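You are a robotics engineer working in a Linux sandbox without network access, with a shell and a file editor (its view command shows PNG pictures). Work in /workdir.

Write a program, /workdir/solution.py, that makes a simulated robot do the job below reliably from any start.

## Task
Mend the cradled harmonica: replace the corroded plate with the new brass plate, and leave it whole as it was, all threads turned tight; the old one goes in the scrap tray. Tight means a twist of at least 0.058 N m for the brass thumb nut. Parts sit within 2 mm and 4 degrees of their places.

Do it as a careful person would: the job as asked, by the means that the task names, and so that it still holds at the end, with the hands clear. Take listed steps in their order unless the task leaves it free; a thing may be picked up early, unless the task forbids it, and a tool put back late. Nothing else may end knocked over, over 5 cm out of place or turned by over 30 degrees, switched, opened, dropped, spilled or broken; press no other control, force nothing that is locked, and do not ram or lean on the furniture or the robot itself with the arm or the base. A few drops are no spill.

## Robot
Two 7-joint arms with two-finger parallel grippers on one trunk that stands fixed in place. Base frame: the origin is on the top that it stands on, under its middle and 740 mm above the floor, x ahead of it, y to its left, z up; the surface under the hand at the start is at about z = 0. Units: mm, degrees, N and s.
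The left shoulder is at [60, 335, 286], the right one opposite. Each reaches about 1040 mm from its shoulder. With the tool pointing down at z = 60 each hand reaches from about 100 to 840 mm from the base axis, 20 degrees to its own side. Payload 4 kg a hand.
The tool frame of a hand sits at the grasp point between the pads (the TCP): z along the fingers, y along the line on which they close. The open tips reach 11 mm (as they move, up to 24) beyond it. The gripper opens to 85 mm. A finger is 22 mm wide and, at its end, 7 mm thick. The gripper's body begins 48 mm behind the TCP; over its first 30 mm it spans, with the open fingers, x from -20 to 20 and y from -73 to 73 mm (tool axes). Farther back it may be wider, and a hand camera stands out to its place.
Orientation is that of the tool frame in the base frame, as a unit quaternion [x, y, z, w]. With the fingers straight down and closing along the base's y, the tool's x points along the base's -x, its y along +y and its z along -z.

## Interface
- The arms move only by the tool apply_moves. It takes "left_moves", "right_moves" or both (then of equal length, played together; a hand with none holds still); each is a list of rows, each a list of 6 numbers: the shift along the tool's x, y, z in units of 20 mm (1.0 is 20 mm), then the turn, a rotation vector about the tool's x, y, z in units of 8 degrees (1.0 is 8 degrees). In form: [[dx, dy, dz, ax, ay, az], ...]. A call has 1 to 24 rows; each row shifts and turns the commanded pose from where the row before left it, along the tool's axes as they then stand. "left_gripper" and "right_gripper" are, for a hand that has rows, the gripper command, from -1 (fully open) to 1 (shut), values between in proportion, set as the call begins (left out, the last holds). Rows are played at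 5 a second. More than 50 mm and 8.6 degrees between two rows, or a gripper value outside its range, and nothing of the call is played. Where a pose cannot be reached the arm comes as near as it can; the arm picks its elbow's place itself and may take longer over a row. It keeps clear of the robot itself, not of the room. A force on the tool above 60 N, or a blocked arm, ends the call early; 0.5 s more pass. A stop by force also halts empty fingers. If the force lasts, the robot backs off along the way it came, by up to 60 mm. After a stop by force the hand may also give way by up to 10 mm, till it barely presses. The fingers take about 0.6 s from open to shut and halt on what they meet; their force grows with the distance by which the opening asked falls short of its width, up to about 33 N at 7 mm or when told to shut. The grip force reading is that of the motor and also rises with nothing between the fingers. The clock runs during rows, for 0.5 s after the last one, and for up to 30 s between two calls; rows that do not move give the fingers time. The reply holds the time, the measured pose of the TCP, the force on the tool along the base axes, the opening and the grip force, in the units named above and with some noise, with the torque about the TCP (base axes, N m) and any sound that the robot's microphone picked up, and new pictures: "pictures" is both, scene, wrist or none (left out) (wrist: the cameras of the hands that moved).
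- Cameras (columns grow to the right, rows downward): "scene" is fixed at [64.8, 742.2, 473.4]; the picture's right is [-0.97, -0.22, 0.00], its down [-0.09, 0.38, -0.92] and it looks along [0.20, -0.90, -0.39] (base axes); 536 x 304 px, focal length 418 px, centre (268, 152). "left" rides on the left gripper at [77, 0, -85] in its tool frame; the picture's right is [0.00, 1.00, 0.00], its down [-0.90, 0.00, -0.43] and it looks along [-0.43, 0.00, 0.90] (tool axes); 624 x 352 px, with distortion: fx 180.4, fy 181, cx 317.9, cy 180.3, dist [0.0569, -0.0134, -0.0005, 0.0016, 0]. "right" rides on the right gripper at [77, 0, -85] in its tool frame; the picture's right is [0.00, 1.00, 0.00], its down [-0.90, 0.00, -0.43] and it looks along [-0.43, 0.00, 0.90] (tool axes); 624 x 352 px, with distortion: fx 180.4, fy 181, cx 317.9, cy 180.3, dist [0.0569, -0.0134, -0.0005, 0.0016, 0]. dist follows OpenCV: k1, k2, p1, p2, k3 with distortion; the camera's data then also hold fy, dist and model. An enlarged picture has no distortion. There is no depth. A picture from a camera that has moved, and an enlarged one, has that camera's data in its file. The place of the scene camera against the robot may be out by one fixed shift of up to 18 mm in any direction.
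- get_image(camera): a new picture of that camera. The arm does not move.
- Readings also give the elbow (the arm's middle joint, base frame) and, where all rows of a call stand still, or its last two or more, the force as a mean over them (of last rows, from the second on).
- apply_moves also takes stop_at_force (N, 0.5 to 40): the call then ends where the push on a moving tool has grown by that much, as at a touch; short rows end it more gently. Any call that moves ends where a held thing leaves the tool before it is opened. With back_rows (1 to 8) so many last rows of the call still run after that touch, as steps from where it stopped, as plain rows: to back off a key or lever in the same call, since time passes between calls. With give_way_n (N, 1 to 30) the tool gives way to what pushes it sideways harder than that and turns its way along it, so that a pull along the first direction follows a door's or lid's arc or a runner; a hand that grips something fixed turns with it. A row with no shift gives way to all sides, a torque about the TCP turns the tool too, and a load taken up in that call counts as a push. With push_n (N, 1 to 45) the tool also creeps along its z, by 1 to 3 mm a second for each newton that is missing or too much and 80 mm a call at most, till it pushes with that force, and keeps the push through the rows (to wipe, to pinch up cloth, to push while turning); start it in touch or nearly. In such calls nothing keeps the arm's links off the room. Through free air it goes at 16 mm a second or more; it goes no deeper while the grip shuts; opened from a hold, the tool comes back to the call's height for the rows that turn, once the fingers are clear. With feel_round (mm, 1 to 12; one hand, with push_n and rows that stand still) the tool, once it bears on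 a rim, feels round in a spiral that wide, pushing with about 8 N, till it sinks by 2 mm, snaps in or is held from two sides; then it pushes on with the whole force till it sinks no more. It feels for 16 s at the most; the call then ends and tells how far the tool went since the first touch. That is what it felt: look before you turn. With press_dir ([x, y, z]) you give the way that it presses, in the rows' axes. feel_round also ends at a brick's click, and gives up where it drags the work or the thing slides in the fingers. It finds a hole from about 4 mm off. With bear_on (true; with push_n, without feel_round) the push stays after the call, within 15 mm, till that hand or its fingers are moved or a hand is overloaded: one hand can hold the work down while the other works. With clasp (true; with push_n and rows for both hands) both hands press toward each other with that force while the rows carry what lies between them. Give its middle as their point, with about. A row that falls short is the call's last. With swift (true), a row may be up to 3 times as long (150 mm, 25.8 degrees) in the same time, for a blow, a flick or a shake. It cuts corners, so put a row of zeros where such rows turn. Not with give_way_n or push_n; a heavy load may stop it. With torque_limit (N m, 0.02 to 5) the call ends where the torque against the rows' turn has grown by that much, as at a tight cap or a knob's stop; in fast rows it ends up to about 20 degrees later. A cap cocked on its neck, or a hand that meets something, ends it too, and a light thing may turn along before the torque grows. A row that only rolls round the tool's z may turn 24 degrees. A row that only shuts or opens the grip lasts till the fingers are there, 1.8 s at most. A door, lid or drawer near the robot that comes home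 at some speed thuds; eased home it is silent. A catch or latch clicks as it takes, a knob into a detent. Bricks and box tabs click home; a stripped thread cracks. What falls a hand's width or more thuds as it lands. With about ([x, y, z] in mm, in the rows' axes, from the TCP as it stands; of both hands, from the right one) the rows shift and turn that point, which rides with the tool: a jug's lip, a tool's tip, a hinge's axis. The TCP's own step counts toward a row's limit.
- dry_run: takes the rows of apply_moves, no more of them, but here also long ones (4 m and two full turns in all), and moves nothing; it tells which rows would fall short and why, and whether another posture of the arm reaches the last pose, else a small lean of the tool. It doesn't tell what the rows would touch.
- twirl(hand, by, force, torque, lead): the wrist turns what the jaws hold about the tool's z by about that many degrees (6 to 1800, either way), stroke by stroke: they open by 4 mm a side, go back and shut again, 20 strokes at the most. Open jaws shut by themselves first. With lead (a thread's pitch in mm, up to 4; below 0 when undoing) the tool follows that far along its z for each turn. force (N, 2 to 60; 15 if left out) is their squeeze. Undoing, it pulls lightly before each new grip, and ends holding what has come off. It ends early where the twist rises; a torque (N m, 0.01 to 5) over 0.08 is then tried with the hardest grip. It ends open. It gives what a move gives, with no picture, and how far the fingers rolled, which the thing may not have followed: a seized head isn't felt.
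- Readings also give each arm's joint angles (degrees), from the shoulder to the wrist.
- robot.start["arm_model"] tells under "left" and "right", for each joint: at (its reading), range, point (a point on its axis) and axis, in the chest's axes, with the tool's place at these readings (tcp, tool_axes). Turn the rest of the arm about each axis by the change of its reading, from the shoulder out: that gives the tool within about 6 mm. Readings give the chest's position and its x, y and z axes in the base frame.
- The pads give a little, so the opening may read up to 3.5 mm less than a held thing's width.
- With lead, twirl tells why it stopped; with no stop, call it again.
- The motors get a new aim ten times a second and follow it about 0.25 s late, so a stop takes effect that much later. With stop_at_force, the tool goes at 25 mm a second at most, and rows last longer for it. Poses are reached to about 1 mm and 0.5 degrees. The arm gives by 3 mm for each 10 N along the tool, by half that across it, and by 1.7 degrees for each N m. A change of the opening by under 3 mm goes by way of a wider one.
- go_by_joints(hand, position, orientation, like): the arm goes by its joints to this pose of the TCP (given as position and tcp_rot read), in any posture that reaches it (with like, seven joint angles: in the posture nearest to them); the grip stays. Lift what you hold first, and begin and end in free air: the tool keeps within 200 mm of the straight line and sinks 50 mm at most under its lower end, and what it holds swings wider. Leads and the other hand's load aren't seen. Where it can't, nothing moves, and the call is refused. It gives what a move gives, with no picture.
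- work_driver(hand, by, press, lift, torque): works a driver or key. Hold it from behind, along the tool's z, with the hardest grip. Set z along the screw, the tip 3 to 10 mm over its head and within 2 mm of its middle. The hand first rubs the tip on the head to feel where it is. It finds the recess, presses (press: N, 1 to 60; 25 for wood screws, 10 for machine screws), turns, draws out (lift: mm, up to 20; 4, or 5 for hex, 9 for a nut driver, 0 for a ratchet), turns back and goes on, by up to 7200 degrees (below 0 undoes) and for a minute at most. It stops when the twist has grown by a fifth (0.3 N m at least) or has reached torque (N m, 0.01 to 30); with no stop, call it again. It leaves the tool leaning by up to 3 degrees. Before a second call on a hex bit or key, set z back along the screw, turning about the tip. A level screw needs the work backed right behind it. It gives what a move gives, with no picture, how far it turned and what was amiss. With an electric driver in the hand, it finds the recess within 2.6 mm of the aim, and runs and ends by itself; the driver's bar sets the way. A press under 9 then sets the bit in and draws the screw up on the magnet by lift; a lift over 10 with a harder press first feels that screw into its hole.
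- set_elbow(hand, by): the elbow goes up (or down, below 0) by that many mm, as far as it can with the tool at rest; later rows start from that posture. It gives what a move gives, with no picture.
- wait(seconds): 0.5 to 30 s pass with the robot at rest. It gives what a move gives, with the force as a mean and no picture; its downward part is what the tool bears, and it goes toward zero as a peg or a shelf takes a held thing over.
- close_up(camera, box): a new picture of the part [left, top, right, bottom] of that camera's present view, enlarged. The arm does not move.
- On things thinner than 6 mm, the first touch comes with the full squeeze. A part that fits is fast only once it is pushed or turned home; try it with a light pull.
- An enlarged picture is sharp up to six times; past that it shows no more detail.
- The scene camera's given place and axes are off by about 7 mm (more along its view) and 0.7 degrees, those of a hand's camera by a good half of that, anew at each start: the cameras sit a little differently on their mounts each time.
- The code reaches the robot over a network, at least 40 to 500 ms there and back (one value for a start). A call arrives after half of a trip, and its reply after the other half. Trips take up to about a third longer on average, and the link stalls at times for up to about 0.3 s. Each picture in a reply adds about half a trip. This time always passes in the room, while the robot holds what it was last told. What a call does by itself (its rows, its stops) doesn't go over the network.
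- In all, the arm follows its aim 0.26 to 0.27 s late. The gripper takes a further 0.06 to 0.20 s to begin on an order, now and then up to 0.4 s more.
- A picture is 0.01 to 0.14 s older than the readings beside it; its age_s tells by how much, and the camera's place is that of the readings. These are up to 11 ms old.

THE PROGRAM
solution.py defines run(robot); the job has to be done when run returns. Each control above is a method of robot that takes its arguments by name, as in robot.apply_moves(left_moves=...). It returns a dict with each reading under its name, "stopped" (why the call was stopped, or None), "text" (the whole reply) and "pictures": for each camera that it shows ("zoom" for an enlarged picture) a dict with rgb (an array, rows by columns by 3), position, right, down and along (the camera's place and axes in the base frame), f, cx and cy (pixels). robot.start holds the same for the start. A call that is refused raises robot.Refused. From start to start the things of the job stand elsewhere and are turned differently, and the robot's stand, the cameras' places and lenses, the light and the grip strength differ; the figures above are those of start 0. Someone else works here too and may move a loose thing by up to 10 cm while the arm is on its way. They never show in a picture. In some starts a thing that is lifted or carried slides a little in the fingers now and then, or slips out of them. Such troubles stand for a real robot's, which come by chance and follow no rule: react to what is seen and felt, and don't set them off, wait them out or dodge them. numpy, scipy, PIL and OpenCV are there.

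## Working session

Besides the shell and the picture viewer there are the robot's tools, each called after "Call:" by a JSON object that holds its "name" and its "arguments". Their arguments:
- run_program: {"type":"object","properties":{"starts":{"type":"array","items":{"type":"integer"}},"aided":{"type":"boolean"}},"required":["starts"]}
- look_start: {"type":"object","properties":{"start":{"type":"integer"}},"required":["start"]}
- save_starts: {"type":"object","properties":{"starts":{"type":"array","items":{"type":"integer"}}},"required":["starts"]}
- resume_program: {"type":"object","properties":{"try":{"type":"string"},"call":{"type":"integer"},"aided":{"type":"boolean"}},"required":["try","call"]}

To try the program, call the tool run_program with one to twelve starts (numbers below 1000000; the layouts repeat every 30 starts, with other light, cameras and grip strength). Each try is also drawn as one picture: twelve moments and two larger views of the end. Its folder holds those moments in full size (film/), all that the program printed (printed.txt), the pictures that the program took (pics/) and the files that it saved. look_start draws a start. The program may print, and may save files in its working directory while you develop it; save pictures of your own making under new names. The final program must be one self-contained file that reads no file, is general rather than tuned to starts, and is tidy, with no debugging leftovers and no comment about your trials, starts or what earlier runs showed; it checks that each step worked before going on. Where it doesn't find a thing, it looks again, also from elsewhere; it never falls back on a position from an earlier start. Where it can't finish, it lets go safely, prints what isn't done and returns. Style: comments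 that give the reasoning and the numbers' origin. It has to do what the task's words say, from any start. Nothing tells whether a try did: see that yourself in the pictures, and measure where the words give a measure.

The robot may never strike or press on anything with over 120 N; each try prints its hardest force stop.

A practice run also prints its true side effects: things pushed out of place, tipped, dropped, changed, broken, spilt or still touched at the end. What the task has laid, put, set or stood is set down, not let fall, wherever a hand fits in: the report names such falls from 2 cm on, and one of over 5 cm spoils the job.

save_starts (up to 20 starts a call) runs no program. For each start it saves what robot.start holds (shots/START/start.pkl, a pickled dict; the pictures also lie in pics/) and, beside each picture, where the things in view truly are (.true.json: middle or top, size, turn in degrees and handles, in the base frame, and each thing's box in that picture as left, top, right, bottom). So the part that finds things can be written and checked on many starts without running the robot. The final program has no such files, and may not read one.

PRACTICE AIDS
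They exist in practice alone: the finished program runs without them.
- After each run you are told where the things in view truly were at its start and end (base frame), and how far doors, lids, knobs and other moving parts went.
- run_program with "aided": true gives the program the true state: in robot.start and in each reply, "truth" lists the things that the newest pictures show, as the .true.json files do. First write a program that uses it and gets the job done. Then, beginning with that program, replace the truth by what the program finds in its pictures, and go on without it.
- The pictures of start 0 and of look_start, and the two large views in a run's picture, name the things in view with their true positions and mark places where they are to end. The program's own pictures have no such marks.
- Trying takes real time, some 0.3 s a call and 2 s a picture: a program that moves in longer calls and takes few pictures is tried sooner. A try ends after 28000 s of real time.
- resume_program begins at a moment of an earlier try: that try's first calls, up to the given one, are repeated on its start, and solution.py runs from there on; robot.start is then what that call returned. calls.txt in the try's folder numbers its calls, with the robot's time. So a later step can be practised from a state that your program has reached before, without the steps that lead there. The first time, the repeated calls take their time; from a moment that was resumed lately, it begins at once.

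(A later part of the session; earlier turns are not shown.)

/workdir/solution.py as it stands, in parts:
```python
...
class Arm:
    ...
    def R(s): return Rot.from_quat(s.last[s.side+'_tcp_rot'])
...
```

View /workdir/pics/m.png

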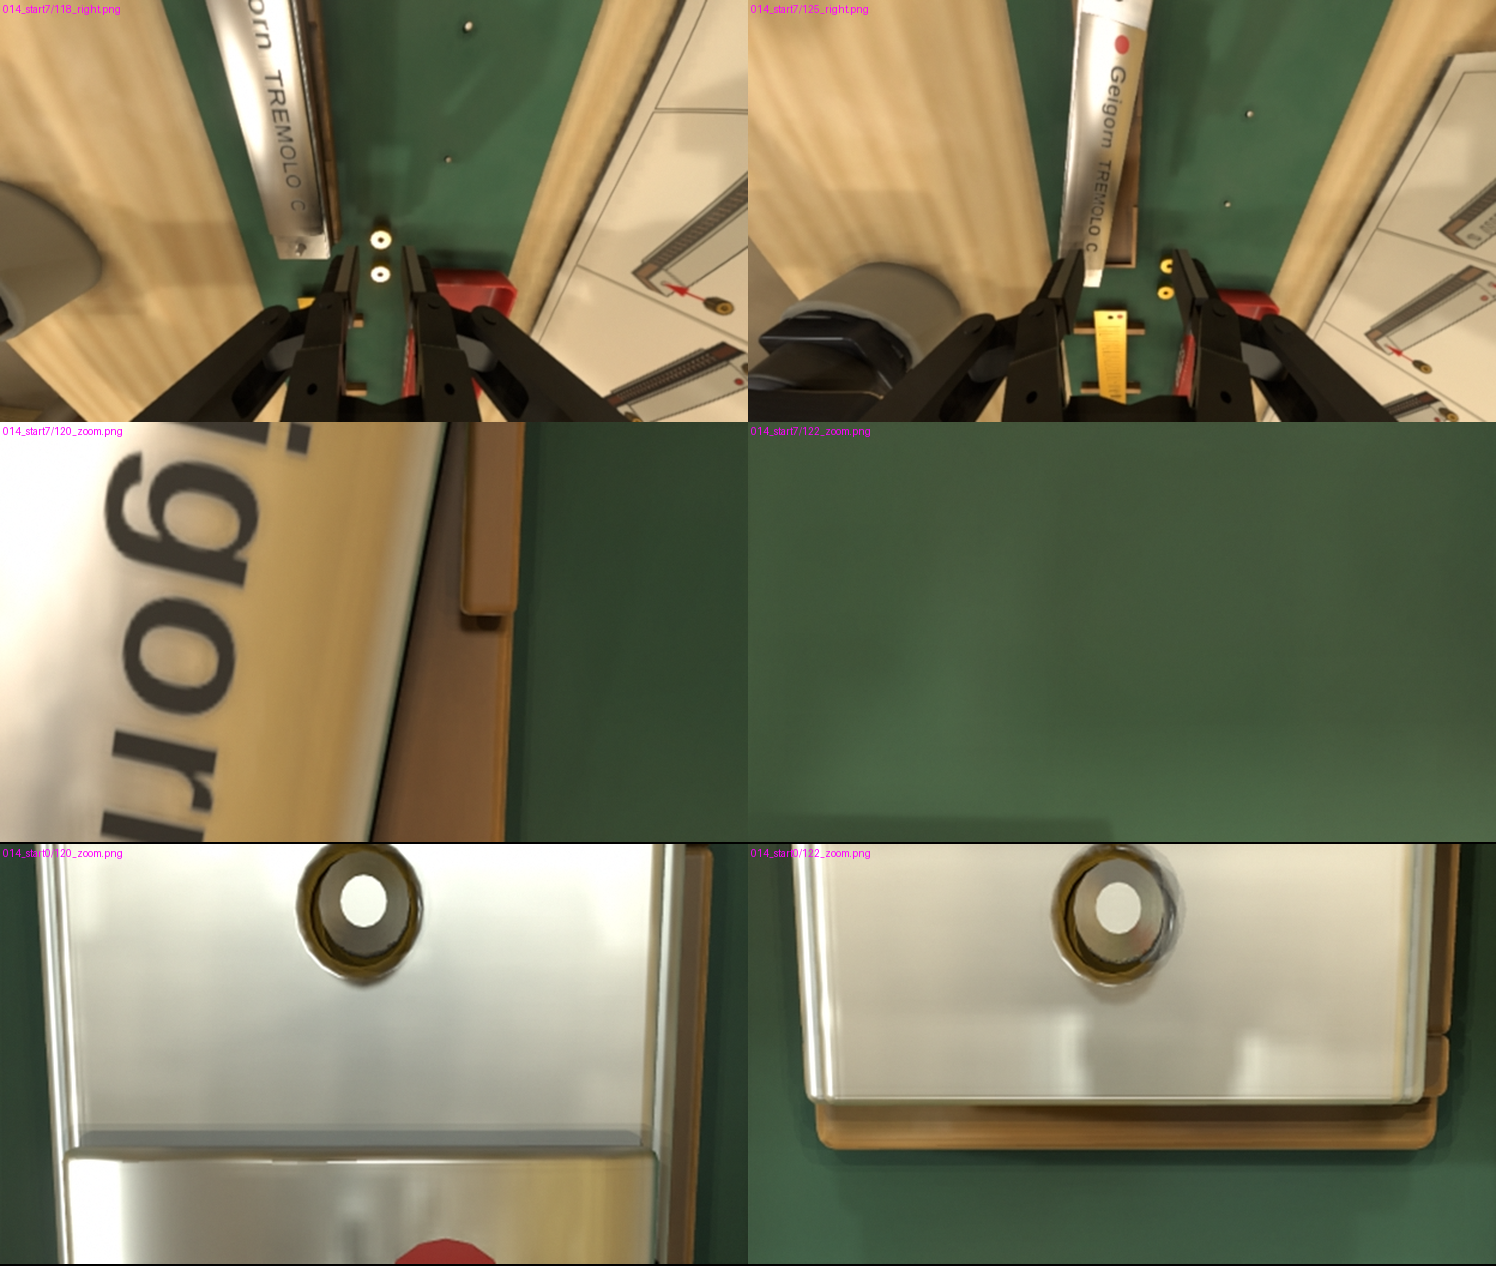

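```bash
cd /workdir && tail -12 runs/014_start0/calls.txt; tail -22 runs/014_start0/printed.txt | head -12 | cut -c1-200; cat runs/014_start0/pics/120_zoom.json; echo; cat runs/014_start0/pics/118_right.json; python3 - <<'E'
import pickle
s=pickle.load(open('shots/0/start.pkl','rb'))
print(s.keys())
for k,v in s['pictures'].items(): print(k,{a:(b if a!='rgb' else b.shape) for a,b in v.items()})
print(s['arm_model']['right'])
E
cat shots/0/pics/000_right.true.json 2>/dev/null | head -c 2500; ls shots/0 shots/0/pics
```

```text
85 223.6 s apply_moves
86 225.5 s apply_moves
87 227.3 s apply_moves
88 228.4 s apply_moves
89 230.2 s apply_moves
90 230.4 s get_image
91 232.9 s apply_moves
92 233.2 s close_up
93 235.9 s apply_moves
94 236.1 s close_up
95 238.7 s apply_moves
96 238.9 s get_image
   T brass thumb nut [261.0, 13.0, 15.0] 157.0 0 [9.0, 20.0] {}
to [217.  91.  85.] | t 232.9 p [217.6, 91.4, 86.1] e [0.6 0.4 1.1] dR 0.1 F [0.09, -0.04, 0.17] Tz 0.0 w 50.4 g 0.0 q7 -5.2 
to [217. -55.  85.] | t 235.9 p [217.1, -54.7, 84.2] e [ 0.1  0.3 -0.8] dR 0.1 F [-0.14, -0.55, -0.07] Tz 0.0 w 50.4 g 0.1 q7 -0.8 
to [217.  95.  85.] | t 238.7 p [219.5, 94.3, 87.4] e [ 2.5 -0.7  2.4] dR 0.1 F [-0.04, 0.48, -0.2] Tz 0.0 w 50.4 g 0.1 q7 -5.1 
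Traceback (most recent call last):
  File "solution.py", line 180, in run
    studs(R,x,y)
    ~~~~~^^^^^^^
{"position": [216.7, 168.3, 170.6], "right": [1.0, 0.0005, -0.0007], "down": [0.0008, -0.9014, 0.433], "along": [-0.0004, -0.433, -0.9014], "f": 1982.8, "cx": 327.7, "cy": 1101.9, "age_s": 0.072}
{"position": [259.7, 91.5, 150.4], "right": [1.0, 0.0005, -0.0005], "down": [0.0006, -0.9016, 0.4327], "along": [-0.0002, -0.4327, -0.9016], "f": 180.4, "cx": 317.9, "cy": 180.3, "fy": 181.0, "dist": [0.0569, -0.0134, -0.0005, 0.0016, 0], "model": "radial", "age_s": 0.064}dict_keys(['stopped', 'text', 'clock', 'left_position', 'left_tcp_rot', 'left_ft_force', 'left_torque', 'left_grip_width', 'left_grasp_force', 'left_joint angles', 'left_elbow', 'right_position', 'right_tcp_rot', 'right_ft_force', 'right_torque', 'right_grip_width', 'right_grasp_force', 'right_joint angles', 'right_elbow', 'chest position', 'chest axes', 'pictures', 'arm_model'])
scene {'position': array([ 64.8, 742.2, 473.4]), 'right': array([-0.9749, -0.2225,  0.    ]), 'down': array([-0.0871,  0.3817, -0.9202]), 'along': array([ 0.2048, -0.8971, -0.3915]), 'f': 417.6, 'cx': 268.0, 'cy': 152.0, 'age_s': 0.089, 'rgb': (304, 536, 3)}
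right {'position': array([289.7, -80.8, 408.1]), 'right': array([-0.0012,  1.    , -0.0016]), 'down': array([0.9028, 0.0017, 0.43  ]), 'along': array([ 0.43  , -0.001 , -0.9028]), 'f': 180.4, 'cx': 317.9, 'cy': 180.3, 'fy': 181.0, 'dist': array([ 0.0569, -0.0134, -0.0005,  0.0016,  0.    ]), 'model': 'radial', 'age_s': 0.066, 'rgb': (352, 624, 3)}
left {'position': array([296.1, 267.2, 445.7]), 'right': array([-0.0012,  1.    , -0.0017]), 'down': array([0.9029, 0.0019, 0.4299]), 'along': array([ 0.4299, -0.0011, -0.9029]), 'f': 180.4, 'cx': 317.9, 'cy': 180.3, 'fy': 181.0, 'dist': array([ 0.0569, -0.0134, -0.0005,  0.0016,  0.    ]), 'model': 'radial', 'age_s': 0.094, 'rgb': (352, 624, 3)}
{'at': [25.97, 12.96, -16.38, 89.28, 3.7, 78.29, 137.32], 'range': [[-175.0, 175.0], [-126.0, 126.0], [-175.0, 175.0], [2.0, 145.0], [-175.0, 175.0], [-117.0, 117.0], [-175.0, 175.0]], 'point': [[60.0, -330.0, -128.3], [62.4, -334.8, 0.0], [107.6, -319.9, 205.1], [145.7, -294.5, 410.5], [291.5, -151.3, 368.6], [367.6, -80.9, 347.1], [367.4, -80.7, 179.6]], 'axis': [[0.0, 0.0, 1.0], [-0.438, 0.899, 0.0], [-0.2017, -0.0982, -0.9745], [-0.6672, 0.7422, 0.0632], [-0.7195, -0.6641, 0.203], [-0.6782, 0.7349, 0.0], [0.0001, 0.0, 1.0]], 'slides': [False, False, False, False, False, False, False], 'tcp': [367.4, -80.7, 37.6], 'tool_axes': [[-1.0, -0.0004, 0.0001], [-0.0004, 1.0, 0.0], [-0.0001, 0.0, -1.0]]}
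{"time_s": 0.0, "things": [{"name": "brass plate", "centre": [212.0, -120.0, 18.0], "size": [162.0, 30.0, 2.0], "yaw": -90.0, "tilt": 0, "foot_top_z": [17.0, 19.0], "box": [245, 25, 344, 49]}, {"name": "wooden comb", "centre": [217.0, 95.0, 33.0], "size": [162.0, 28.0, 10.0], "yaw": -90.0, "tilt": 0, "foot_top_z": [28.0, 38.0], "box": [375, 24, 478, 50]}, {"name": "silver plate", "centre": [217.0, 95.0, 39.0], "size": [162.0, 30.0, 2.0], "yaw": -90.0, "tilt": 0, "foot_top_z": [38.0, 40.0], "box": [376, 21, 489, 49]}, {"name": "top cover", "centre": [217.0, 95.0, 43.0], "size": [162.0, 28.0, 6.0], "yaw": -90.0, "tilt": 0, "foot_top_z": [40.0, 46.0], "box": [377, 21, 489, 48]}, {"name": "brass thumb nut", "centre": [217.0, 168.0, 47.0], "size": [14.0, 14.0, 11.0], "yaw": -90.0, "tilt": 0, "foot_top_z": [41.0, 52.0], "box": [477, 26, 491, 39]}, {"name": "brass thumb nut", "centre": [217.0, 22.0, 47.0], "size": [14.0, 14.0, 11.0], "yaw": -90.0, "tilt": 0, "foot_top_z": [41.0, 52.0], "box": [380, 29, 391, 41]}, {"name": "corroded plate", "centre": [217.0, 95.0, 28.0], "size": [162.0, 30.0, 2.0], "yaw": -90.0, "tilt": 0, "foot_top_z": [27.0, 28.0], "box": [375, 27, 476, 50]}, {"name": "harp scrap", "top": [317.0, -115.0, 13.0], "size": [194.0, 64.0], "yaw": -90.0}, {"name": "scrap tray", "centre": [317.0, -115.0, 19.0], "size": [200.0, 70.0, 20.0], "yaw": -90.0, "tilt": 0, "foot_top_z": [9.0, 29.0], "box": [245, 85, 354, 126]}, {"name": "harmonica leaflet", "centre": [505.0, 90.0, 133.0], "size": [420.0, 193.0, 265.0], "yaw": -97.0, "tilt": 0, "foot_top_z": [0.0, 265.0], "box": [281, 137, 609, 339]}, {"name": "repair board", "centre": [262.0, 95.0, 13.0], "size": [640.0, 200.0, 25.0], "yaw": -90.0, "tilt": 0, "foot_top_z": [0.0, 25.0], "box": [228, -3, 636, 129]}, {"name": "blue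 plug", "centre": [459.0, -278.0, 6.0], "size": [12.0, 12.0, 50.0], "yaw": -90.0, "tilt": 90, "foot_top_z": [0.0, 12.0], "box": [230, 161, 238, 181]}, {"name": "blue patch lead", "centre": [362.0, -301.0, 3.0], "corners": [[303.0, -285.0, 2.0], [301.0, -318.0, 2.0], [436.0, -323.0, 6.0], [436.0, -278.0, 6.0]], "top_z": 6.0, "box": [195, 92, 232, 162]}, {"name": "trackball ball", "centre": [214.0, -299.0, 31.0], "size": [55.0, 55.0, 55.0], "yaw": 101.0, "tilt": 0, "foot_top_z": [4.0, 59.0], "box": [157, 10, 202, 56]}, {"name": "blue plug", "centre": [459.0, -323.0, 6.0], "size": [12.0, 12.0, 50.0], "yaw": -90.0, "tilt": 90, "foot_top_z": [0.0, 12.0], "box": [209, 161, 218, 181]}, {"name": shots/0:
pics
start.pkl

shots/0/pics:
000_left.json
000_left.png
000_left.true.json
000_right.json
000_right.png
000_right.true.json
000_scene.json
000_scene.png
000_scene.true.json
```

```bash
cd /workdir && cat > dev/lib2.py <<'E'
import numpy as np, cv2, json, time
from scipy.spatial.transform import Rotation as Rot
np.set_printoptions(precision=2,suppress=True,linewidth=170)
def down(yaw=0, pitch=0):
    return Rot.from_euler('z',yaw,degrees=True)*Rot.from_quat([0,1,0,0])*Rot.from_euler('y',pitch,degrees=True)
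def G(w): return max(-1,min(1,1-2*w/85.))
def tip(w): return float(np.interp(w,[0,14,30,40,60,85],[24.4,24.4,23.4,22.4,18.6,10.9]))
class H:
    def __init__(s,robot):
        s.r=robot; s.truth=[]; s.take(robot.start); s.cp=s.p.copy(); s.cR=s.R; s.K=None
    def take(s,l):
        if l.get('truth'): s.truth=l['truth']
        if 'right_position' not in l: return l
        s.l=l; s.p=np.array(l['right_position'],float); s.R=Rot.from_quat(l['right_tcp_rot'])
        s.F=np.array(l.get('right_mean force',l['right_ft_force'])); s.w=l['right_grip_width']; s.stop=l['stopped']
        return l
    def show(s,tag):
        l=s.l
        ex=[x[:140] for x in l['text'].split('\n') if x and not x.startswith(('left_','right_','clock','chest','left joints','right joints'))]
        print('%-22s t%.1f'%(tag,l['clock']),'p',s.p,'e',s.p-s.cp,'dR',np.degrees((s.R*s.cR.inv()).as_rotvec()).round(1),'F',s.F,'T',l['right_torque'],'w',s.w,'g',l['right_grasp_force'],ex or '')
    def call(s,rows,w=None,**k):
        if w is not None: k['right_gripper']=G(w)
        return s.take(s.r.apply_moves(right_moves=[[float(x) for x in r] for r in rows],**k))
    def rows(s,p,R,step,astep=8):
        p0,R0=s.cp,s.cR; rv=(R0.inv()*R).as_rotvec()
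        n=max(1,int(np.ceil(max(np.linalg.norm(p-p0)/step,np.degrees(np.linalg.norm(rv))/astep)-1e-6)))
        return [list((R0*Rot.from_rotvec(rv*i/n)).inv().apply((p-p0)/n)/20)+list(np.degrees(rv)/n/8) for i in range(n)]
    def go(s,p,R=None,w=None,step=25,still=0,tiny=0,**k):
        p=np.array(p,float); R=s.cR if R is None else R; p0=s.cp
        rows=s.rows(p,R,step)+[[0,0,.002,0,0,0],[0,0,-.002,0,0,0]]*tiny+[[0]*6]*still
        s.cp=p; s.cR=R
        while rows:
            s.call(rows[:24],w,**k); rows=rows[24:]
            if s.stop:
                if 'line' in s.stop:
                    d=(p-p0)/np.linalg.norm(p-p0); s.cp=p0+d*((s.p-p0)@d)
                else: s.cp=s.p.copy(); s.cR=s.R
                break
        s.show('go %s'%p.round(1)); return s.stop
    def dz(s,d,**k): return s.go(s.cp+[0,0,d],**k)
    def settle(s,tol=(.45,.45,.6),n=10):
        for i in range(n):
            if np.all(np.abs(s.p-s.cp)<=tol): break
            s.call([[0,0,.002,0,0,0],[0,0,-.002,0,0,0]])
        s.show('settled %d'%i)
    def grip(s,w,n=1): s.call([[0]*6]*n,w); s.show('grip %s'%w)
    def wait(s,t=.5): s.take(s.r.wait(seconds=t))
    def roll(s,deg,w=None,step=24,**k):
        n=int(np.ceil(abs(deg)/step))
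        s.call([[0]*6]*(w is not None)+[[0,0,0,0,0,deg/n/8]]*n,w,**k)
        if s.stop: s.cp=s.p.copy(); s.cR=s.R
        else: s.cR=s.cR*Rot.from_euler('z',deg,degrees=True)
        s.show('roll %d'%deg); return s.stop
    def torque(s,n=6):
        t=[]
        for i in range(n): s.wait(); t.append(s.l['right_torque'][2])
        print('   torque %.3f'%np.mean(t),t,'w',s.w,'g',s.l['right_grasp_force']); return np.mean(t)
    def pic(s,tag=''):
        s.K=s.take(s.r.get_image(camera='right'))['pictures']['right']; print('   pic',tag); return s.K
    def zoom(s,P,hw=52,hh=36,tag=''):
        if s.K is None: s.pic()
        K=s.K; q=s.R.inv().apply(np.array(P,float)-s.p)-[77,0,-85]
        c=np.array([[q[1],q@[-.903,0,-.43],q@[-.43,0,.903]]])
        u,v=cv2.projectPoints(c,np.zeros(3),np.zeros(3),np.array([[K['f'],0,K['cx']],[0,K['fy'],K['cy']],[0,0,1]]),np.array(K['dist'],float))[0].ravel()
        z=s.take(s.r.close_up(camera='right',box=[int(max(0,u-hw)),int(max(0,v-hh)),int(min(624,u+hw)),int(min(352,v+hh))]))['pictures']['zoom']
        print('   zoom',tag,np.round(P,1),z['rgb'].shape); return z
    def T(s,name,near=None,quiet=False):
        c=[x for x in s.truth if x['name']==name]
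        if near is not None: c.sort(key=lambda x:np.linalg.norm(np.array(x['centre'][:2])-near[:2]))
        if c and not quiet: print('   T',name,c[0]['centre'],c[0]['yaw'],c[0]['tilt'],c[0]['foot_top_z'])
        return c[0] if c else None
    def all(s):
        print('   ALL',' | '.join('%s %s %s %s %s'%(x['name'].split()[0][:4]+x['name'].split()[-1][:1],[int(v) for v in x['centre']],int(x['yaw']),x['tilt'],[int(v) for v in x['foot_top_z']]) for x in s.truth if any(n in x['name'] for n in ('plate','comb','cover','nut','board','scrap tray'))))
E
cat > dev/e11.py <<'E'
def holes(h,x,y,z,tag):
    h.zoom([x,y+73,z],tag=tag+' near'); h.zoom([x,y-73,z],tag=tag+' far')
def take(h,x,y,ztip,w,yaw=-90,flat=False,wg=None):
    z=ztip+tip(w)
    h.go([x,y,max(z+22,h.cp[2])],down(yaw),w=w+8)
    h.go([x,y,z+5],step=10,tiny=1)
    if flat:
        h.go([x,y,z-4],step=.7,stop_at_force=2); h.dz(.3)
    else: h.go([x,y,z],step=2); h.settle()
    h.grip(w-7 if wg is None else wg,4)
def putdown(h,x,y,zlow,w):
    h.go([x,y,h.cp[2]]); h.go([x,y,zlow+4],step=10,tiny=1); h.go([x,y,zlow-3],step=1,stop_at_force=2)
    h.grip(w); h.go([x,y,95])
def insert(h,x,y,zb,zseat,name):
    h.go([x,y,47.5+4+zb],down(-90),step=15,tiny=2); h.pic('over studs'); holes(h,x,y,52,'inhand '+name); h.T(name)
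    for i in range(8):
        h.go([x,y,47.5+1.5+zb],step=2); h.settle()
        h.go([x,y,47.5-3+zb],step=1.5,still=4); h.T(name)
        if h.F[2]<1.2: break
    h.go([x,y,zseat-2+zb],step=1.3,stop_at_force=4); h.T(name)
    h.grip(38); h.go([x,y,85],w=None); h.grip(50); h.pic('after insert'); holes(h,x,y,47,'studs'); h.all()
def run(robot):
    t0=time.time()
    h=H(robot); x,y=217,95
    h.cp=np.array([217,95,85.]); h.cR=down(-90)
    h.pic('studs'); holes(h,x,y,47,'studs'); h.all()
    spots={'top cover':(x+40,y+115),'silver plate':(x+85,y+115),'wooden comb':(x+128,y+115),'corroded plate':(317,-115)}
    for name,zt,zb,w in [('top cover',41,40.2,28),('silver plate',36.5,38.4,30),('wooden comb',31,28.4,28),('corroded plate',25.5,26.6,30)]:
        take(h,x,y,zt,w); h.T(name)
        h.dz(3,step=1.5,still=4); h.all()
        h.dz(47.5+1-zb,step=1.5,still=4); h.pic('lifted'); h.all()
        sx,sy=spots[name]; floor={'corroded plate':13}.get(name,9)
        putdown(h,sx,sy,floor+tip(w)+max(0,zt-zb),38); h.grip(50); h.pic('parked'); h.T(name); holes(h,sx,sy,floor+2,'parked '+name)
        h.go([x,y,95]); h.go([x,y,85],step=4); h.pic('studs'); holes(h,x,y,47,'studs'); h.all()
    print('REAL',time.time()-t0)
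    for name,zt,zseat,w in [('brass plate',14.5,26.6,30),('wooden comb',11,28.4,28),('silver plate',9,38.4,30),('top cover',10,40.2,28)]:
        sx,sy=spots.get(name,(212,-120))
        h.go([sx,sy,85],down(-90),w=50); h.pic('before take'); t=h.T(name)
        sx,sy=t['centre'][:2]
        take(h,sx,sy,zt,w,t['yaw'],flat=name=='silver plate'); zb=h.p[2]-{'brass plate':17}.get(name,9); h.T(name)
        h.dz(6,step=2); h.T(name); h.go([sx,sy,52+zb],step=10); h.pic('lifted'); h.T(name)
        insert(h,x,y,zb,zseat,name)
    print('REAL',time.time()-t0)
E
cat dev/lib2.py dev/e11.py > solution.py
```

```text
(no output)
```

Call:
{"name": "resume_program", "arguments": {"try": "014_start0", "call": 95, "aided": true}}

```text
start 0: the program ran to its end; ended at 585 s after 276 calls; force stops 0; side effects: none; picture: runs/015_start0/film.png
truly, at the start (base frame, mm): brass plate middle [212.0, -120.0, 18.0], turned -90.0 degrees; wooden comb middle [217.0, 95.0, 33.0], turned -90.0 degrees; silver plate middle [217.0, 95.0, 39.0], turned -90.0 degrees; top cover middle [217.0, 95.0, 43.0], turned -90.0 degrees; brass thumb nut middle [217.0, 168.0, 47.0], turned -90.0 degrees; brass thumb nut middle [217.0, 22.0, 47.0], turned -90.0 degrees; corroded plate middle [217.0, 95.0, 28.0], turned -90.0 degrees; harp scrap top [317.0, -115.0, 13.0], turned -90.0 degrees; scrap tray middle [317.0, -115.0, 19.0], turned -90.0 degrees; harmonica leaflet middle [505.0, 90.0, 133.0], turned -97.0 degrees; repair board middle [262.0, 95.0, 13.0], turned -90.0 degrees; blue plug middle [459.0, -278.0, 6.0], turned -90.0 degrees; blue patch lead middle [362.0, -301.0, 3.0]; trackball ball middle [214.0, -299.0, 31.0], turned 101.0 degrees; blue plug middle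 [459.0, -323.0, 6.0], turned -90.0 degrees; small white dish middle [214.0, -299.0, 10.0], turned -79.0 degrees
truly, at the end (base frame, mm): brass plate middle [212.0, -120.0, 18.0], turned -90.0 degrees; wooden comb middle [310.0, 180.0, 25.0], turned -90.0 degrees; silver plate middle [303.0, 210.0, 15.0], turned -90.0 degrees; top cover middle [303.0, 210.0, 19.0], turned -90.0 degrees; brass thumb nut middle [261.0, -15.0, 15.0], turned 157.0 degrees; brass thumb nut middle [260.0, 14.0, 15.0], turned 157.0 degrees; corroded plate middle [217.0, 96.0, 28.0], turned -90.0 degrees; harp scrap top [320.0, -115.0, 13.0], turned -92.0 degrees; lower cover middle [217.0, 96.0, 34.0], turned -90.0 degrees; repair board middle [262.0, 95.0, 13.0], turned -90.0 degrees; scrap tray middle [320.0, -115.0, 19.0], turned -92.0 degrees; harmonica leaflet middle [505.0, 90.0, 133.0], turned -97.0 degrees; trackball ball middle [214.0, -299.0, 31.0], turned 101.0 degrees; small white dish middle [214.0, -299.0, 10.0], turned -79.0 degrees; red plug middle [459.0, 469.0, 6.0], turned -90.0 degrees; blue patch lead middle [362.0, -301.0, 3.0]
 
   T top cover [303.0, 210.0, 19.0] -90.0 4 [11.0, 27.0]
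go [303.  210.   39.5] t556.5 p [267.4 179.2  70.2] e [-35.6  -30.8   30.68] dR [-0.2 -0.  -0.1] F [ 0.5  0.  -0.1] T [-0.02, 0.03, 0.0] w 20.9 g 0.0 
   T top cover [303.0, 210.0, 19.0] -90.0 4 [11.0, 27.0]
go [303.  210.  107.2] t558.6 p [267.9 179.7 138.1] e [-35.1 -30.3  30.9] dR [ 0.   0.  -0.1] F [-0.5 -0.8  0.4] T [0.03, -0.01, 0.01] w 20.9 g 0.1 
   pic lifted
   T top cover [303.0, 210.0, 19.0] -90.0 4 [11.0, 27.0]
go [217.   95.  106.7] t562.5 p [182.2  64.4 137.6] e [-34.8 -30.6  30.9] dR [-0.2 -0.  -0.1] F [-0.12 -0.21  0.13] T [-0.01, -0.02, -0.02] w 20.9 g 0.0 
   pic over studs
   zoom inhand top cover near [217 168  52] (350, 624, 3)
   zoom inhand top cover far [217  22  52] (350, 624, 3)
   T top cover [303.0, 210.0, 19.0] -90.0 4 [11.0, 27.0]
go [217.   95.  104.2] t564.7 p [181.1  65.2 135.4] e [-35.9 -29.8  31.2] dR [-0.2 -0.  -0.1] F [0.3 0.6 0.2] T [0.01, 0.0, 0.01] w 20.9 g 0.0 
settled 9              t576.4 p [181.2  65.2 135.5] e [-35.8 -29.8  31.3] dR [-0.2 -0.  -0.1] F [ 0.    0.11 -0.02] T [0.01, -0.01, 0.01] w 20.9 g 0.1 
go [217.   95.   99.7] t578.6 p [180.9  65.6 130.8] e [-36.1 -29.4  31.1] dR [-0.2 -0.  -0.1] F [ 0.09  0.11 -0.09] T [-0.01, 0.0, -0.05] w 20.9 g 0.0 
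   T top cover [303.0, 210.0, 19.0] -90.0 4 [11.0, 27.0]
go [217.   95.   93.4] t580.4 p [181.2  64.5 124.1] e [-35.8 -30.5  30.7] dR [-0.2 -0.  -0.1] F [-0.4 -0.2  0.5] T [0.01, -0.02, -0.04] w 20.9 g 0.0 
   T top cover [303.0, 210.0, 19.0] -90.0 4 [11.0, 27.0]
grip 38                t581.5 p [181.1  64.4 124.1] e [-35.9 -30.6  30.7] dR [-0.2 -0.  -0.1] F [0.34 0.13 0.13] T [0.0, -0.02, 0.01] w 38.0 g 0.1 
go [217.  95.  85.]    t582.5 p [181.2  65.2 115.2] e [-35.8 -29.8  30.2] dR [-0.2 -0.  -0.1] F [0.5 0.3 0.4] T [0.0, -0.02, -0.01] w 38.0 g 0.2 
grip 50                t583.9 p [181.2  65.1 115.2] e [-35.8 -29.9  30.2] dR [-0.2 -0.  -0.1] F [-0.04 -0.17  0.07] T [0.02, 0.04, 0.02] w 49.9 g 0.1 
   pic after insert
   zoom studs near [217 168  47] (350, 624, 3)
   zoom studs far [217  22  47] (350, 624, 3)
   ALL brasp [212, -120, 18] -90 0 [17, 19] | woodc [310, 180, 25] -90 4 [15, 35] | silvp [303, 210, 15] -90 4 [9, 21] | topc [303, 210, 19] -90 4 [11, 27] | brasn [261, -15, 15] 157 0 [9, 20] | brasn [260, 14, 15] 157 0 [9, 20] | corrp [217, 96, 28] -90 0 [27, 29] | lowec [217, 96, 34] -90 0 [21, 48] | repab [262, 95, 13] -90 0 [0, 25] | scrat [320, -115, 19] -92 0 [9, 29]
REAL 312.199481010437
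```

```bash
cd /workdir && head -130 runs/015_start0/printed.txt | grep -v zoom | cut -c1-330
```

```text
   pic studs
   ALL brasp [212, -120, 18] -90 0 [17, 19] | woodc [216, 95, 34] -90 0 [29, 39] | silvp [217, 95, 39] -90 0 [39, 40] | topc [217, 95, 43] -90 0 [40, 46] | brasn [261, -15, 15] 157 0 [9, 20] | brasn [260, 14, 15] 157 0 [9, 20] | corrp [217, 95, 28] -90 0 [27, 29] | lowec [217, 95, 34] -90 0 [21, 48] | repab [262, 95, 13] -90 0 [
go [217.   95.   86.5] t237.2 p [218.1  94.2  89. ] e [ 1.1  -0.8   2.47] dR [-0.   0.2 -0.2] F [ 1.4 -0.4 -0.4] T [0.0, -0.01, 0.01] w 36.4 g 0.1 
go [217.   95.   69.5] t238.8 p [217.1  93.9  71.4] e [ 0.1  -1.1   1.88] dR [-0.   0.2 -0.1] F [-0.16 -0.04 -0.38] T [-0.03, 0.02, -0.01] w 36.4 g 0.1 
go [217.   95.   64.5] t240.2 p [215.9  95.1  66.9] e [-1.1   0.1   2.38] dR [-0.   0.2 -0.1] F [-0.3 -0.1 -0.4] T [0.03, -0.02, 0.02] w 36.4 g 0.1 
settled 9              t252.0 p [216.1  95.   67. ] e [-0.9   0.    2.47] dR [-0.   0.2 -0.1] F [-0.04  0.12  0.06] T [0.01, -0.01, 0.0] w 36.4 g 0.0 
grip 21                t253.9 p [216.7  95.5  68.4] e [-0.3   0.5   3.88] dR [ 0.2  0.  -0.1] F [0.04 0.45 2.89] T [0.03, -0.05, -0.02] w 21.7 g 0.6 
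   T top cover [216.0, 95.0, 43.0] -90.0 0 [40.0, 46.0]
go [217.   95.   67.5] t255.8 p [216.8  95.1  69.3] e [-0.2   0.1   1.77] dR [-0.   0.2 -0.2] F [ 0.01 -0.07  0.01] T [-0.01, -0.03, 0.03] w 21.2 g 0.0 
   ALL brasp [212, -120, 18] -90 0 [17, 19] | woodc [216, 95, 34] -90 0 [29, 39] | silvp [216, 95, 39] -90 0 [39, 40] | topc [216, 95, 43] -90 0 [40, 46] | brasn [261, -15, 15] 157 0 [9, 20] | brasn [260, 14, 15] 157 0 [9, 20] | corrp [217, 95, 28] -90 0 [27, 29] | lowec [217, 95, 34] -90 0 [21, 48] | repab [262, 95, 13] -90 0 [
go [217.   95.   75.8] t258.6 p [216.8  94.9  76.7] e [-0.2  -0.1   0.88] dR [-0.   0.2 -0.2] F [-0.05  0.11  0.11] T [0.01, -0.01, -0.02] w 21.2 g 0.0 
   pic lifted
   ALL brasp [212, -120, 18] -90 0 [17, 19] | woodc [216, 95, 34] -90 0 [29, 39] | silvp [216, 95, 39] -90 0 [39, 40] | topc [216, 95, 43] -90 0 [40, 46] | brasn [261, -15, 15] 157 0 [9, 20] | brasn [260, 14, 15] 157 0 [9, 20] | corrp [217, 95, 28] -90 0 [27, 29] | lowec [217, 95, 34] -90 0 [21, 48] | repab [262, 95, 13] -90 0 [
go [257.  210.   75.8] t260.8 p [256.5 208.5  76.9] e [-0.5  -1.5   1.08] dR [-0.2  0.2 -0.2] F [-0.5  0.6  0.9] T [0.0, -0.01, 0.04] w 21.2 g 0.1 
go [257.  210.   37.3] t262.8 p [257.3 209.7  37.4] e [ 0.3  -0.3   0.08] dR [-0.   0.2 -0.2] F [-0.3  -0.05 -0.2 ] T [0.02, 0.02, 0.01] w 21.2 g 0.2 
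go [257.  210.   30.3] t265.2 p [258.4 209.7  32.9] e [ 1.4 -0.3  0. ] dR [-0.   0.2 -0.2] F [ 0.5 -0.9  1.4] T [0.04, 0.0, -0.01] w 21.2 g 0.0 ["stopped in row 7 (right hand): the force on the tool changed by as much as was asked; the commanded pose now lies on the row's line, as far "]
grip 38                t266.4 p [258.4 209.7  32.8] e [ 1.4 -0.3 -0.1] dR [-0.   0.2 -0.2] F [-0.07  0.02  0.1 ] T [-0.02, 0.0, -0.02] w 38.5 g 0.0 
go [257. 210.  95.]    t267.7 p [259.  211.3  94.8] e [ 2.   1.3 -0.2] dR [-0.   0.2 -0.2] F [ 1.  -0.7  0.4] T [0.01, -0.04, 0.04] w 38.5 g 0.3 
grip 50                t268.9 p [257.8 211.4  94.5] e [ 0.8  1.4 -0.5] dR [-0.   0.2 -0.2] F [-0.36  0.   -0.2 ] T [0.01, 0.0, 0.03] w 50.5 g 0.1 
   pic parked
   T top cover [216.0, 95.0, 43.0] -90.0 0 [40.0, 46.0]
go [217.  95.  95.]    t271.7 p [218.6  95.3  95.1] e [1.6 0.3 0.1] dR [ 0.2  0.  -0.2] F [ 0.1  0.  -0.4] T [0.0, 0.02, 0.01] w 50.5 g 0.1 
go [217.  95.  85.]    t273.1 p [216.8  94.5  84.7] e [-0.2 -0.5 -0.3] dR [-0.1  0.1 -0.2] F [ 0.7 -0.2 -0.1] T [0.01, 0.04, 0.02] w 50.5 g 0.0 
   pic studs
   ALL brasp [212, -120, 18] -90 0 [17, 19] | woodc [216, 95, 34] -90 0 [29, 39] | silvp [216, 95, 39] -90 0 [39, 40] | topc [216, 95, 43] -90 0 [40, 46] | brasn [261, -15, 15] 157 0 [9, 20] | brasn [260, 14, 15] 157 0 [9, 20] | corrp [217, 95, 28] -90 0 [27, 29] | lowec [217, 95, 34] -90 0 [21, 48] | repab [262, 95, 13] -90 0 [
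go [217.  95.  85.]    t275.2 p [216.9  94.7  85. ] e [-0.1 -0.3  0. ] dR [-0.   0.2 -0.2] F [-0.03  0.16  0.08] T [0.03, 0.05, 0.03] w 38.4 g 0.1 
go [217.   95.   64.9] t276.9 p [216.8  94.5  64.2] e [-0.2 -0.5 -0.7] dR [-0.   0.2 -0.2] F [ 0.26 -0.24 -0.33] T [0.03, 0.0, 0.0] w 38.4 g 0.0 
go [217.   95.   59.9] t278.3 p [217.3  94.9  59.9] e [ 0.3 -0.1  0. ] dR [-0.   0.2 -0.2] F [-0.4  0.6  0.3] T [-0.01, -0.01, -0.03] w 38.4 g 0.1 
settled 0              t278.3 p [217.3  94.9  59.9] e [ 0.3 -0.1  0. ] dR [-0.   0.2 -0.2] F [-0.4  0.6  0.3] T [-0.01, -0.01, -0.03] w 38.4 g 0.1 
grip 23                t280.3 p [217.3  95.2  60.1] e [0.3 0.2 0.2] dR [ 0.   0.  -0.2] F [-0.16  0.1   0.07] T [-0.01, -0.02, 0.0] w 29.9 g 25.2 
   T silver plate [217.0, 95.0, 39.0] -90.0 0 [38.0, 40.0]
go [217.   95.   62.9] t282.2 p [217.   95.   62.7] e [ 0.   0.  -0.2] dR [ 0.   0.  -0.2] F [-0.08 -0.18 -0.93] T [0.0, -0.01, 0.01] w 29.9 g 25.7 
   ALL brasp [212, -120, 18] -90 0 [17, 19] | woodc [217, 95, 34] -90 0 [29, 39] | silvp [217, 95, 42] -90 0 [41, 43] | topc [217, 95, 46] -90 0 [43, 49] | brasn [261, -15, 15] 157 0 [9, 20] | brasn [260, 14, 15] 157 0 [9, 20] | corrp [217, 95, 28] -90 0 [27, 29] | lowec [217, 95, 34] -90 0 [21, 48] | repab [262, 95, 13] -90 0 [
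go [217.  95.  73.]    t285.1 p [216.5  95.6  72.2] e [-0.5  0.6 -0.8] dR [-0.1  0.1 -0.2] F [-0.1  -0.18 -0.53] T [0.0, 0.0, -0.01] w 29.9 g 25.9 
   pic lifted
   ALL brasp [212, -120, 18] -90 0 [17, 19] | woodc [217, 95, 34] -90 0 [29, 39] | silvp [217, 96, 52] -90 0 [51, 53] | topc [217, 96, 56] -90 0 [53, 59] | brasn [261, -15, 15] 157 0 [9, 20] | brasn [260, 14, 15] 157 0 [9, 20] | corrp [217, 95, 28] -90 0 [27, 29] | lowec [217, 95, 34] -90 0 [21, 48] | repab [262, 95, 13] -90 0 [
go [302. 210.  73.]    t287.6 p [302.4 208.   71.6] e [ 0.4 -2.  -1.4] dR [ 0.   0.  -0.2] F [ 0.6  0.2 -0.1] T [-0.01, 0.02, 0.0] w 29.9 g 25.0 
go [302.  210.   36.4] t289.5 p [302.9 209.9  36.5] e [ 0.9 -0.1  0.1] dR [ 0.3  0.  -0.2] F [-0.49 -0.54  3.03] T [0.15, 0.04, 0.04] w 29.9 g 25.9 
go [302.  210.   29.4] t291.1 p [302.9 210.3  35.3] e [0.9 0.3 0. ] dR [ 0.3  0.2 -0.2] F [-0.1 -0.6  1.1] T [-0.03, 0.03, 0.02] w 29.9 g 25.6 ["stopped in row 4 (right hand): the force on the tool changed by as much as was asked; the commanded pose now lies on the row's line, as far "]
grip 38                t292.4 p [302.  209.8  35.2] e [ 0.  -0.2 -0.1] dR [ 0.1  0.1 -0.1] F [ 0.1  -0.19 -0.14] T [0.0, 0.01, -0.02] w 38.0 g 0.1 
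go [302. 210.  95.]    t293.8 p [301.5 210.7  96.6] e [-0.5  0.7  1.6] dR [ 0.2  0.  -0.1] F [ 0.  -0.1  0.2] T [-0.03, 0.02, 0.0] w 38.0 g 0.1 
grip 50                t295.0 p [301.5 210.6  95.8] e [-0.5  0.6  0.8] dR [ 0.1  0.1 -0.1] F [ 0.43 -0.06 -0.03] T [0.03, 0.02, 0.04] w 50.3 g 0.1 
   pic parked
   T silver plate [303.0, 210.0, 15.0] -90.0 4 [9.0, 21.0]
go [217.  95.  95.]    t297.9 p [215.9  95.4  97.4] e [-1.1  0.4  2.4] dR [ 0.2 -0.1 -0.1] F [ 0.5 -0.2  0.1] T [0.02, 0.02, -0.02] w 50.3 g 0.0 
go [217.  95.  85.]    t299.3 p [216.2  94.3  86.7] e [-0.8 -0.7  1.7] dR [ 0.   0.  -0.1] F [-0.2  0.1  0.2] T [0.0, 0.02, 0.04] w 50.3 g 0.0 
   pic studs
   ALL brasp [212, -120, 18] -90 0 [17, 19] | woodc [217, 95, 34] -90 0 [29, 39] | silvp [303, 210, 15] -90 4 [9, 21] | topc [303, 210, 19] -90 4 [11, 27] | brasn [261, -15, 15] 157 0 [9, 20] | brasn [260, 14, 15] 157 0 [9, 20] | corrp [217, 95, 28] -90 0 [27, 29] | lowec [217, 95, 34] -90 0 [21, 48] | repab [262, 95, 13] -90 0 
go [217.  95.  85.]    t301.6 p [216.3  94.4  87. ] e [-0.7 -0.6  2. ] dR [ 0.1  0.1 -0.1] F [-0.1  -0.02 -0.2 ] T [0.01, -0.01, -0.02] w 36.1 g 0.0 
go [217.   95.   59.5] t303.3 p [217.3  94.1  60.5] e [ 0.3  -0.9   0.98] dR [ 0.1  0.1 -0.1] F [-0.1   0.04 -0.21] T [-0.01, 0.0, -0.02] w 36.1 g 0.0 
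go [217.   95.   54.5] t304.7 p [216.   94.2  55.9] e [-1.   -0.8   1.38] dR [ 0.1  0.1 -0.1] F [-0.6  0.3  0.3] T [-0.02, -0.01, 0.0] w 36.1 g 0.0 
settled 9              t316.4 p [216.   94.2  56. ] e [-1.   -0.8   1.48] dR [ 0.1  0.1 -0.1] F [-0.01 -0.16  0.25] T [0.05, -0.03, -0.03] w 36.1 g 0.0 
grip 21                t318.2 p [216.1  94.2  55.9] e [-0.9  -0.8   1.38] dR [ 0.1  0.1 -0.1] F [ 0.   -0.02  0.26] T [0.01, -0.02, 0.03] w 27.8 g 25.9 
   T wooden comb [216.0, 95.0, 33.0] -90.0 0 [28.0, 38.0]
go [217.   95.   57.5] t320.2 p [216.   95.2  58.2] e [-1.    0.2   0.68] dR [ 0.1  0.1 -0.1] F [ 0.01 -0.28  0.14] T [0.02, 0.0, 0.0] w 27.8 g 26.2 
   ALL brasp [212, -120, 18] -90 0 [17, 19] | woodc [216, 96, 35] -90 0 [30, 40] | silvp [303, 210, 15] -90 4 [9, 21] | topc [303, 210, 19] -90 4 [11, 27] | brasn [261, -15, 15] 157 0 [9, 20] | brasn [260, 14, 15] 157 0 [9, 20] | corrp [216, 96, 28] -90 0 [27, 29] | lowec [217, 95, 34] -90 0 [21, 48] | repab [262, 95, 13] -90 0 
go [217.   95.   77.6] t324.7 p [215.8  94.4  77.9] e [-1.2  -0.6   0.28] dR [ 0.1  0.1 -0.1] F [ 0.19  0.07 -0.31] T [0.01, -0.02, -0.03] w 27.8 g 25.7 
   pic lifted
   ALL brasp [212, -120, 18] -90 0 [17, 19] | woodc [216, 95, 55] -90 0 [50, 60] | silvp [303, 210, 15] -90 4 [9, 21] | topc [303, 210, 19] -90 4 [11, 27] | brasn [261, -15, 15] 157 0 [9, 20] | brasn [260, 14, 15] 157 0 [9, 20] | corrp [216, 96, 28] -90 0 [27, 29] | lowec [217, 96, 34] -90 0 [21, 48] | repab [262, 95, 13] -90 0 
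go [345.  210.   77.6] t327.0 p [309.2 176.7  77.7] e [-35.8  -33.3    0.08] dR [ 0.1  0.1 -0.1] F [-0.3 -0.8 -0.9] T [0.04, -0.03, 0.0] w 27.8 g 25.5 ['right hand out of reach, approached as far as the arm can: row 6 (row 6: the arm would meet the other arm; short by 22.0 mm and 0.0 degrees)']
go [345.  210.   39.1] t328.9 p [309.5 180.2  46.8] e [-35.5  -29.8    7.67] dR [ 0.4 -0.2 -0.1] F [-0.74 -4.02 14.23] T [-0.03, 0.01, 0.02] w 27.8 g 25.9 
go [345.  210.   32.1] t330.3 p [309.3 179.6  46.9] e [-35.7 -30.4   0. ] dR [ 0.4 -0.2 -0.1] F [ 0.9 -0.2  1. ] T [-0.02, 0.0, -0.03] w 27.8 g 25.7 ["stopped in row 3 (right hand): the force on the tool changed by as much as was asked; the commanded pose now lies on the row's line, as far "]
grip 38                t331.4 p [309.6 178.3  46.8] e [-35.4 -31.7  -0.1] dR [ 0.   0.  -0.1] F [0.   0.24 0.31] T [0.04, 0.01, 0.02] w 38.1 g 0.0 
go [345. 210.  95.]    t333.1 p [307.5 179.8  95.3] e [-37.5 -30.2   0.3] dR [ 0.   0.  -0.1] F [-0.3 -0.4  0.3] T [0.01, 0.03, 0.0] w 38.1 g 0.1 
grip 50                t334.5 p [307.6 180.1  94.5] e [-37.4 -29.9  -0.5] dR [ 0.   0.  -0.1] F [ 0.04 -0.09 -0.28] T [0.02, -0.04, 0.02] w 50.2 g 0.0 
   pic parked
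   T wooden comb [310.0, 180.0, 25.0] -90.0 4 [15.0, 35.0]
go [217.  95.  95.]    t337.6 p [181.3  62.2  96.8] e [-35.7 -32.8   1.8] dR [ 0.1 -0.1 -0.1] F [-0.2  0.2 -0.2] T [0.02, -0.06, 0.01] w 50.2 g 0.0 
go [217.  95.  85.]    t339.0 p [181.8  64.   84.8] e [-35.2 -31.   -0.2] dR [ 0.   0.  -0.1] F [ 0.2 -0.5  0.9] T [0.0, -0.02, 0.05] w 50.2 g 0.0 
   pic studs
   ALL brasp [212, -120, 18] -90 0 [17, 19] | woodc [310, 180, 25] -90 4 [15, 35] | silvp [303, 210, 15] -90 4 [9, 21] | topc [303, 210, 19] -90 4 [11, 27] | brasn [261, -15, 15] 157 0 [9, 20] | brasn [260, 14, 15] 157 0 [9, 20] | corrp [216, 96, 28] -90 0 [27, 29] | lowec [217, 96, 34] -90 0 [21, 48] | repab [262, 95, 13] -90 0
go [217.  95.  85.]    t341.2 p [181.8  64.1  84.8] e [-35.2 -30.9  -0.2] dR [ 0.   0.  -0.1] F [-0.02 -0.23  0.03] T [-0.02, -0.01, -0.01] w 38.0 g 0.0 
go [217.   95.   53.9] t343.3 p [180.6  63.8  54.3] e [-36.4 -31.2   0.4] dR [ 0.   0.  -0.1] F [0.32 0.33 0.24] T [-0.02, 0.04, 0.01] w 38.0 g 0.1 
go [217.   95.   48.9] t344.7 p [180.7  64.6  50.6] e [-36.3 -30.4   1.7] dR [ 0.  -0.2 -0.1] F [-0.7  0.5  1.6] T [0.04, 0.0, -0.01] w 38.0 g 0.1 
settled 9              t356.3 p [180.7  64.6  50.5] e [-36.3 -30.4   1.6] dR [ 0.  -0.2 -0.1] F [-0.45  0.12  2.57] T [0.06, -0.08, 0.03] w 38.0 g 0.2 
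grip 23                t358.1 p [180.5  64.6  49.7] e [-36.5 -30.4   0.8] dR [ 0.  -0.2 -0.1] F [0.01 0.01 1.05] T [0.01, -0.02, 0.03] w 23.1 g 0.0 
   T corroded plate [217.0, 96.0, 28.0] -90.0 0 [27.0, 29.0]
go [217.   95.   51.9] t360.1 p [180.7  64.8  51.2] e [-36.3 -30.2  -0.7] dR [ 0.  -0.2 -0.1] F [-0.37 -0.22  0.22] T [-0.03, 0.0, 0.0] w 23.4 g 0.0 
   ALL brasp [212, -120, 18] -90 0 [17, 19] | woodc [310, 180, 25] -90 4 [15, 35] | silvp [303, 210, 15] -90 4 [9, 21] | topc [303, 210, 19] -90 4 [11, 27] | brasn [261, -15, 15] 157 0 [9, 20] | brasn [260, 14, 15] 157 0 [9, 20] | corrp [217, 96, 28] -90 0 [27, 29] | lowec [217, 96, 34] -90 0 [21, 48] | repab [262, 95, 13] -90 0
go [217.   95.   73.8] t364.7 p [181.1  64.2  73.9] e [-35.9 -30.8   0.1] dR [ 0.  -0.2 -0.1] F [-0.18  0.31 -0.13] T [0.03, -0.01, -0.02] w 23.4 g 0.0 
   pic lifted
   ALL brasp [212, -120, 18] -90 0 [17, 19] | woodc [310, 180, 25] -90 4 [15, 35] | silvp [303, 210, 15] -90 4 [9, 21] | topc [303, 210, 19] -90 4 [11, 27] | brasn [261, -15, 15] 157 0 [9, 20] | brasn [260, 14, 15] 157 0 [9, 20] | corrp [217, 96, 28] -90 0 [27, 29] | lowec [217, 96, 34] -90 0 [21, 48] | repab [262, 95, 13] -90 0
go [ 317.  -115.    73.8] t367.8 p [ 280.2 -145.2   73.6] e [-36.8 -30.2  -0.2] dR [ 0.2  0.  -0.1] F [-0.1  0.2 -1.1] T [-0.03, 0.03, -0.01] w 23.4 g 0.1 
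go [ 317.  -115.    40.4] t369.7 p [ 280.9 -145.    39.6] e [-36.1 -30.   -0.8] dR [ 0.  -0.2 -0.1] F [ 0.06 -0.26 -0.16] T [0.02, -0.03, 0.0] w 22.9 g 0.1 
go [ 317.  -115.    33.4] t371.7 p [ 281.4 -145.3   36.9] e [-35.6 -30.3   0. ] dR [ 0.  -0.2 -0.1] F [-0.8  0.6  0.1] T [-0.04, -0.03, 0.01] w 22.9 g 0.1 ["stopped in row 6 (right hand): the force on the tool changed by as much as was asked; the commanded pose now lies on the row's line, as far "]
grip 38                t372.9 p [ 281.4 -145.2   36.8] e [-35.6 -30.2  -0.1] dR [ 0.  -0.2 -0.1] F [-0.18 -0.04 -0.02] T [0.02, -0.01, 0.01] w 38.0 g 0.0 
go [ 317. -115.   95.] t374.2 p [ 280.2 -144.9   95.7] e [-36.8 -29.9   0.7] dR [ 0.  -0.2 -0.1] F [ 0.1 -0.4 -0.1] T [-0.02, -0.01, -0.01] w 38.0 g 0.1 
grip 50                t375.4 p [ 280.3 -144.8   95.3] e [-36.7 -29.8   0.3] dR [ 0.  -0.2 -0.1] F [ 0.18 -0.14 -0.04] T [-0.01, 0.0, 0.0] w 49.8 g 0.0 
   pic parked
   T corroded plate [217.0, 96.0, 28.0] -90.0 0 [27.0, 29.0]
go [217.  95.  95.]    t379.2 p [179.9  65.3  93.9] e [-37.1 -29.7  -1.1] dR [-0.1 -0.2 -0.2] F [-0.1  0.6  0.1] T [0.0, 0.01, -0.02] w 49.8 g 0.0 
go [217.  95.  85.]    t380.6 p [180.5  64.7  85.5] e [-36.5 -30.3   0.5] dR [ 0.  -0.2 -0.2] F [0.6 1.  0. ] T [0.01, 0.01, 0.02] w 49.8 g 0.0 
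   pic studs
   ALL brasp [212, -120, 18] -90 0 [17, 19] | woodc [310, 180, 25] -90 4 [15, 35] | silvp [303, 210, 15] -90 4 [9, 21] | topc [303, 210, 19] -90 4 [11, 27] | brasn [261, -15, 15] 157 0 [9, 20] | brasn [260, 14, 15] 157 0 [9, 20] | corrp [217, 96, 28] -90 0 [27, 29] | lowec [217, 96, 34] -90 0 [21, 48] | repab [262, 95, 13] -90 0
REAL 161.98624897003174
go [ 212. -120.   85.] t384.3 p [ 174.2 -150.8   86.9] e [-37.8 -30.8   1.9] dR [ 0.1 -0.2 -0.2] F [ 1.   0.5 -0.7] T [0.0, 0.03, 0.03] w 49.8 g 0.1 
   pic before take
   T brass plate [212.0, -120.0, 18.0] -90.0 0 [17.0, 19.0]
go [ 212. -120.   85.] t385.8 p [ 174.2 -150.8   86.2] e [-37.8 -30.8   1.2] dR [ 0.  -0.2 -0.2] F [ 0.07 -0.05  0.45] T [0.0, 0.01, -0.03] w 38.0 g 0.1 
go [ 212.  -120.    42.9] t387.4 p [ 175.3 -149.9   75.1] e [-36.7 -29.9  32.2] dR [ 0.   0.  -0.2] F [ 0.5 -0.9  0.1] T [0.04, 0.0, 0.02] w 38.0 g 0.1 ['right hand out of reach, approached as far as the arm can: row 2 (row 2: joint 4 at its end (1 is at the shoulder); short by 5.0 mm and 0.0 ']
go [ 212.  -120.    37.9] t388.8 p [ 175.1 -149.5   70.2] e [-36.9 -29.5  32.3] dR [ 0.   0.  -0.2] F [-0.2  0.   0.8] T [-0.03, 0.0, -0.01] w 38.0 g 0.1 
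settled 9              t401.5 p [ 175.2 -149.3   70.4] e [-36.8 -29.3  32.5] dR [ 0.  -0.2 -0.2] F [-0.1   0.21 -0.07] T [0.03, -0.01, 0.0] w 38.0 g 0.1 
grip 23                t403.3 p [ 175.2 -149.3   70.4] e [-36.8 -29.3  32.5] dR [ 0.   0.  -0.2] F [-0.05  0.    0.08] T [-0.01, 0.02, 0.0] w 23.0 g 0.1 
   T brass plate [212.0, -120.0, 18.0] -90.0 0 [17.0, 19.0]
go [ 212.  -120.    43.9] t404.6 p [ 175.1 -150.6   75.5] e [-36.9 -30.6  31.6] dR [ 0.  -0.2 -0.2] F [ 0.  -0.2  0.4] T [0.02, 0.03, 0.0] w 23.0 g 0.1 
   T brass plate [212.0, -120.0, 18.0] -90.0 0 [17.0, 19.0]
go [ 212.  -120.   105.4] t407.6 p [ 175.8 -150.7  136.3] e [-36.2 -30.7  30.9] dR [ 0.   0.  -0.2] F [-0.2 -0.2 -0.1] T [0.01, 0.01, 0.02] w 23.0 g 0.1 
   pic lifted
   T brass plate [212.0, -120.0, 18.0] -90.0 0 [17.0, 19.0]
go [217.   95.  104.9] t412.5 p [179.6  65.4 135.8] e [-37.4 -29.6  30.9] dR [ 0.   0.  -0.2] F [-0.09  0.06 -0.02] T [0.0, 0.0, -0.03] w 23.0 g 0.0 
   pic over studs
```

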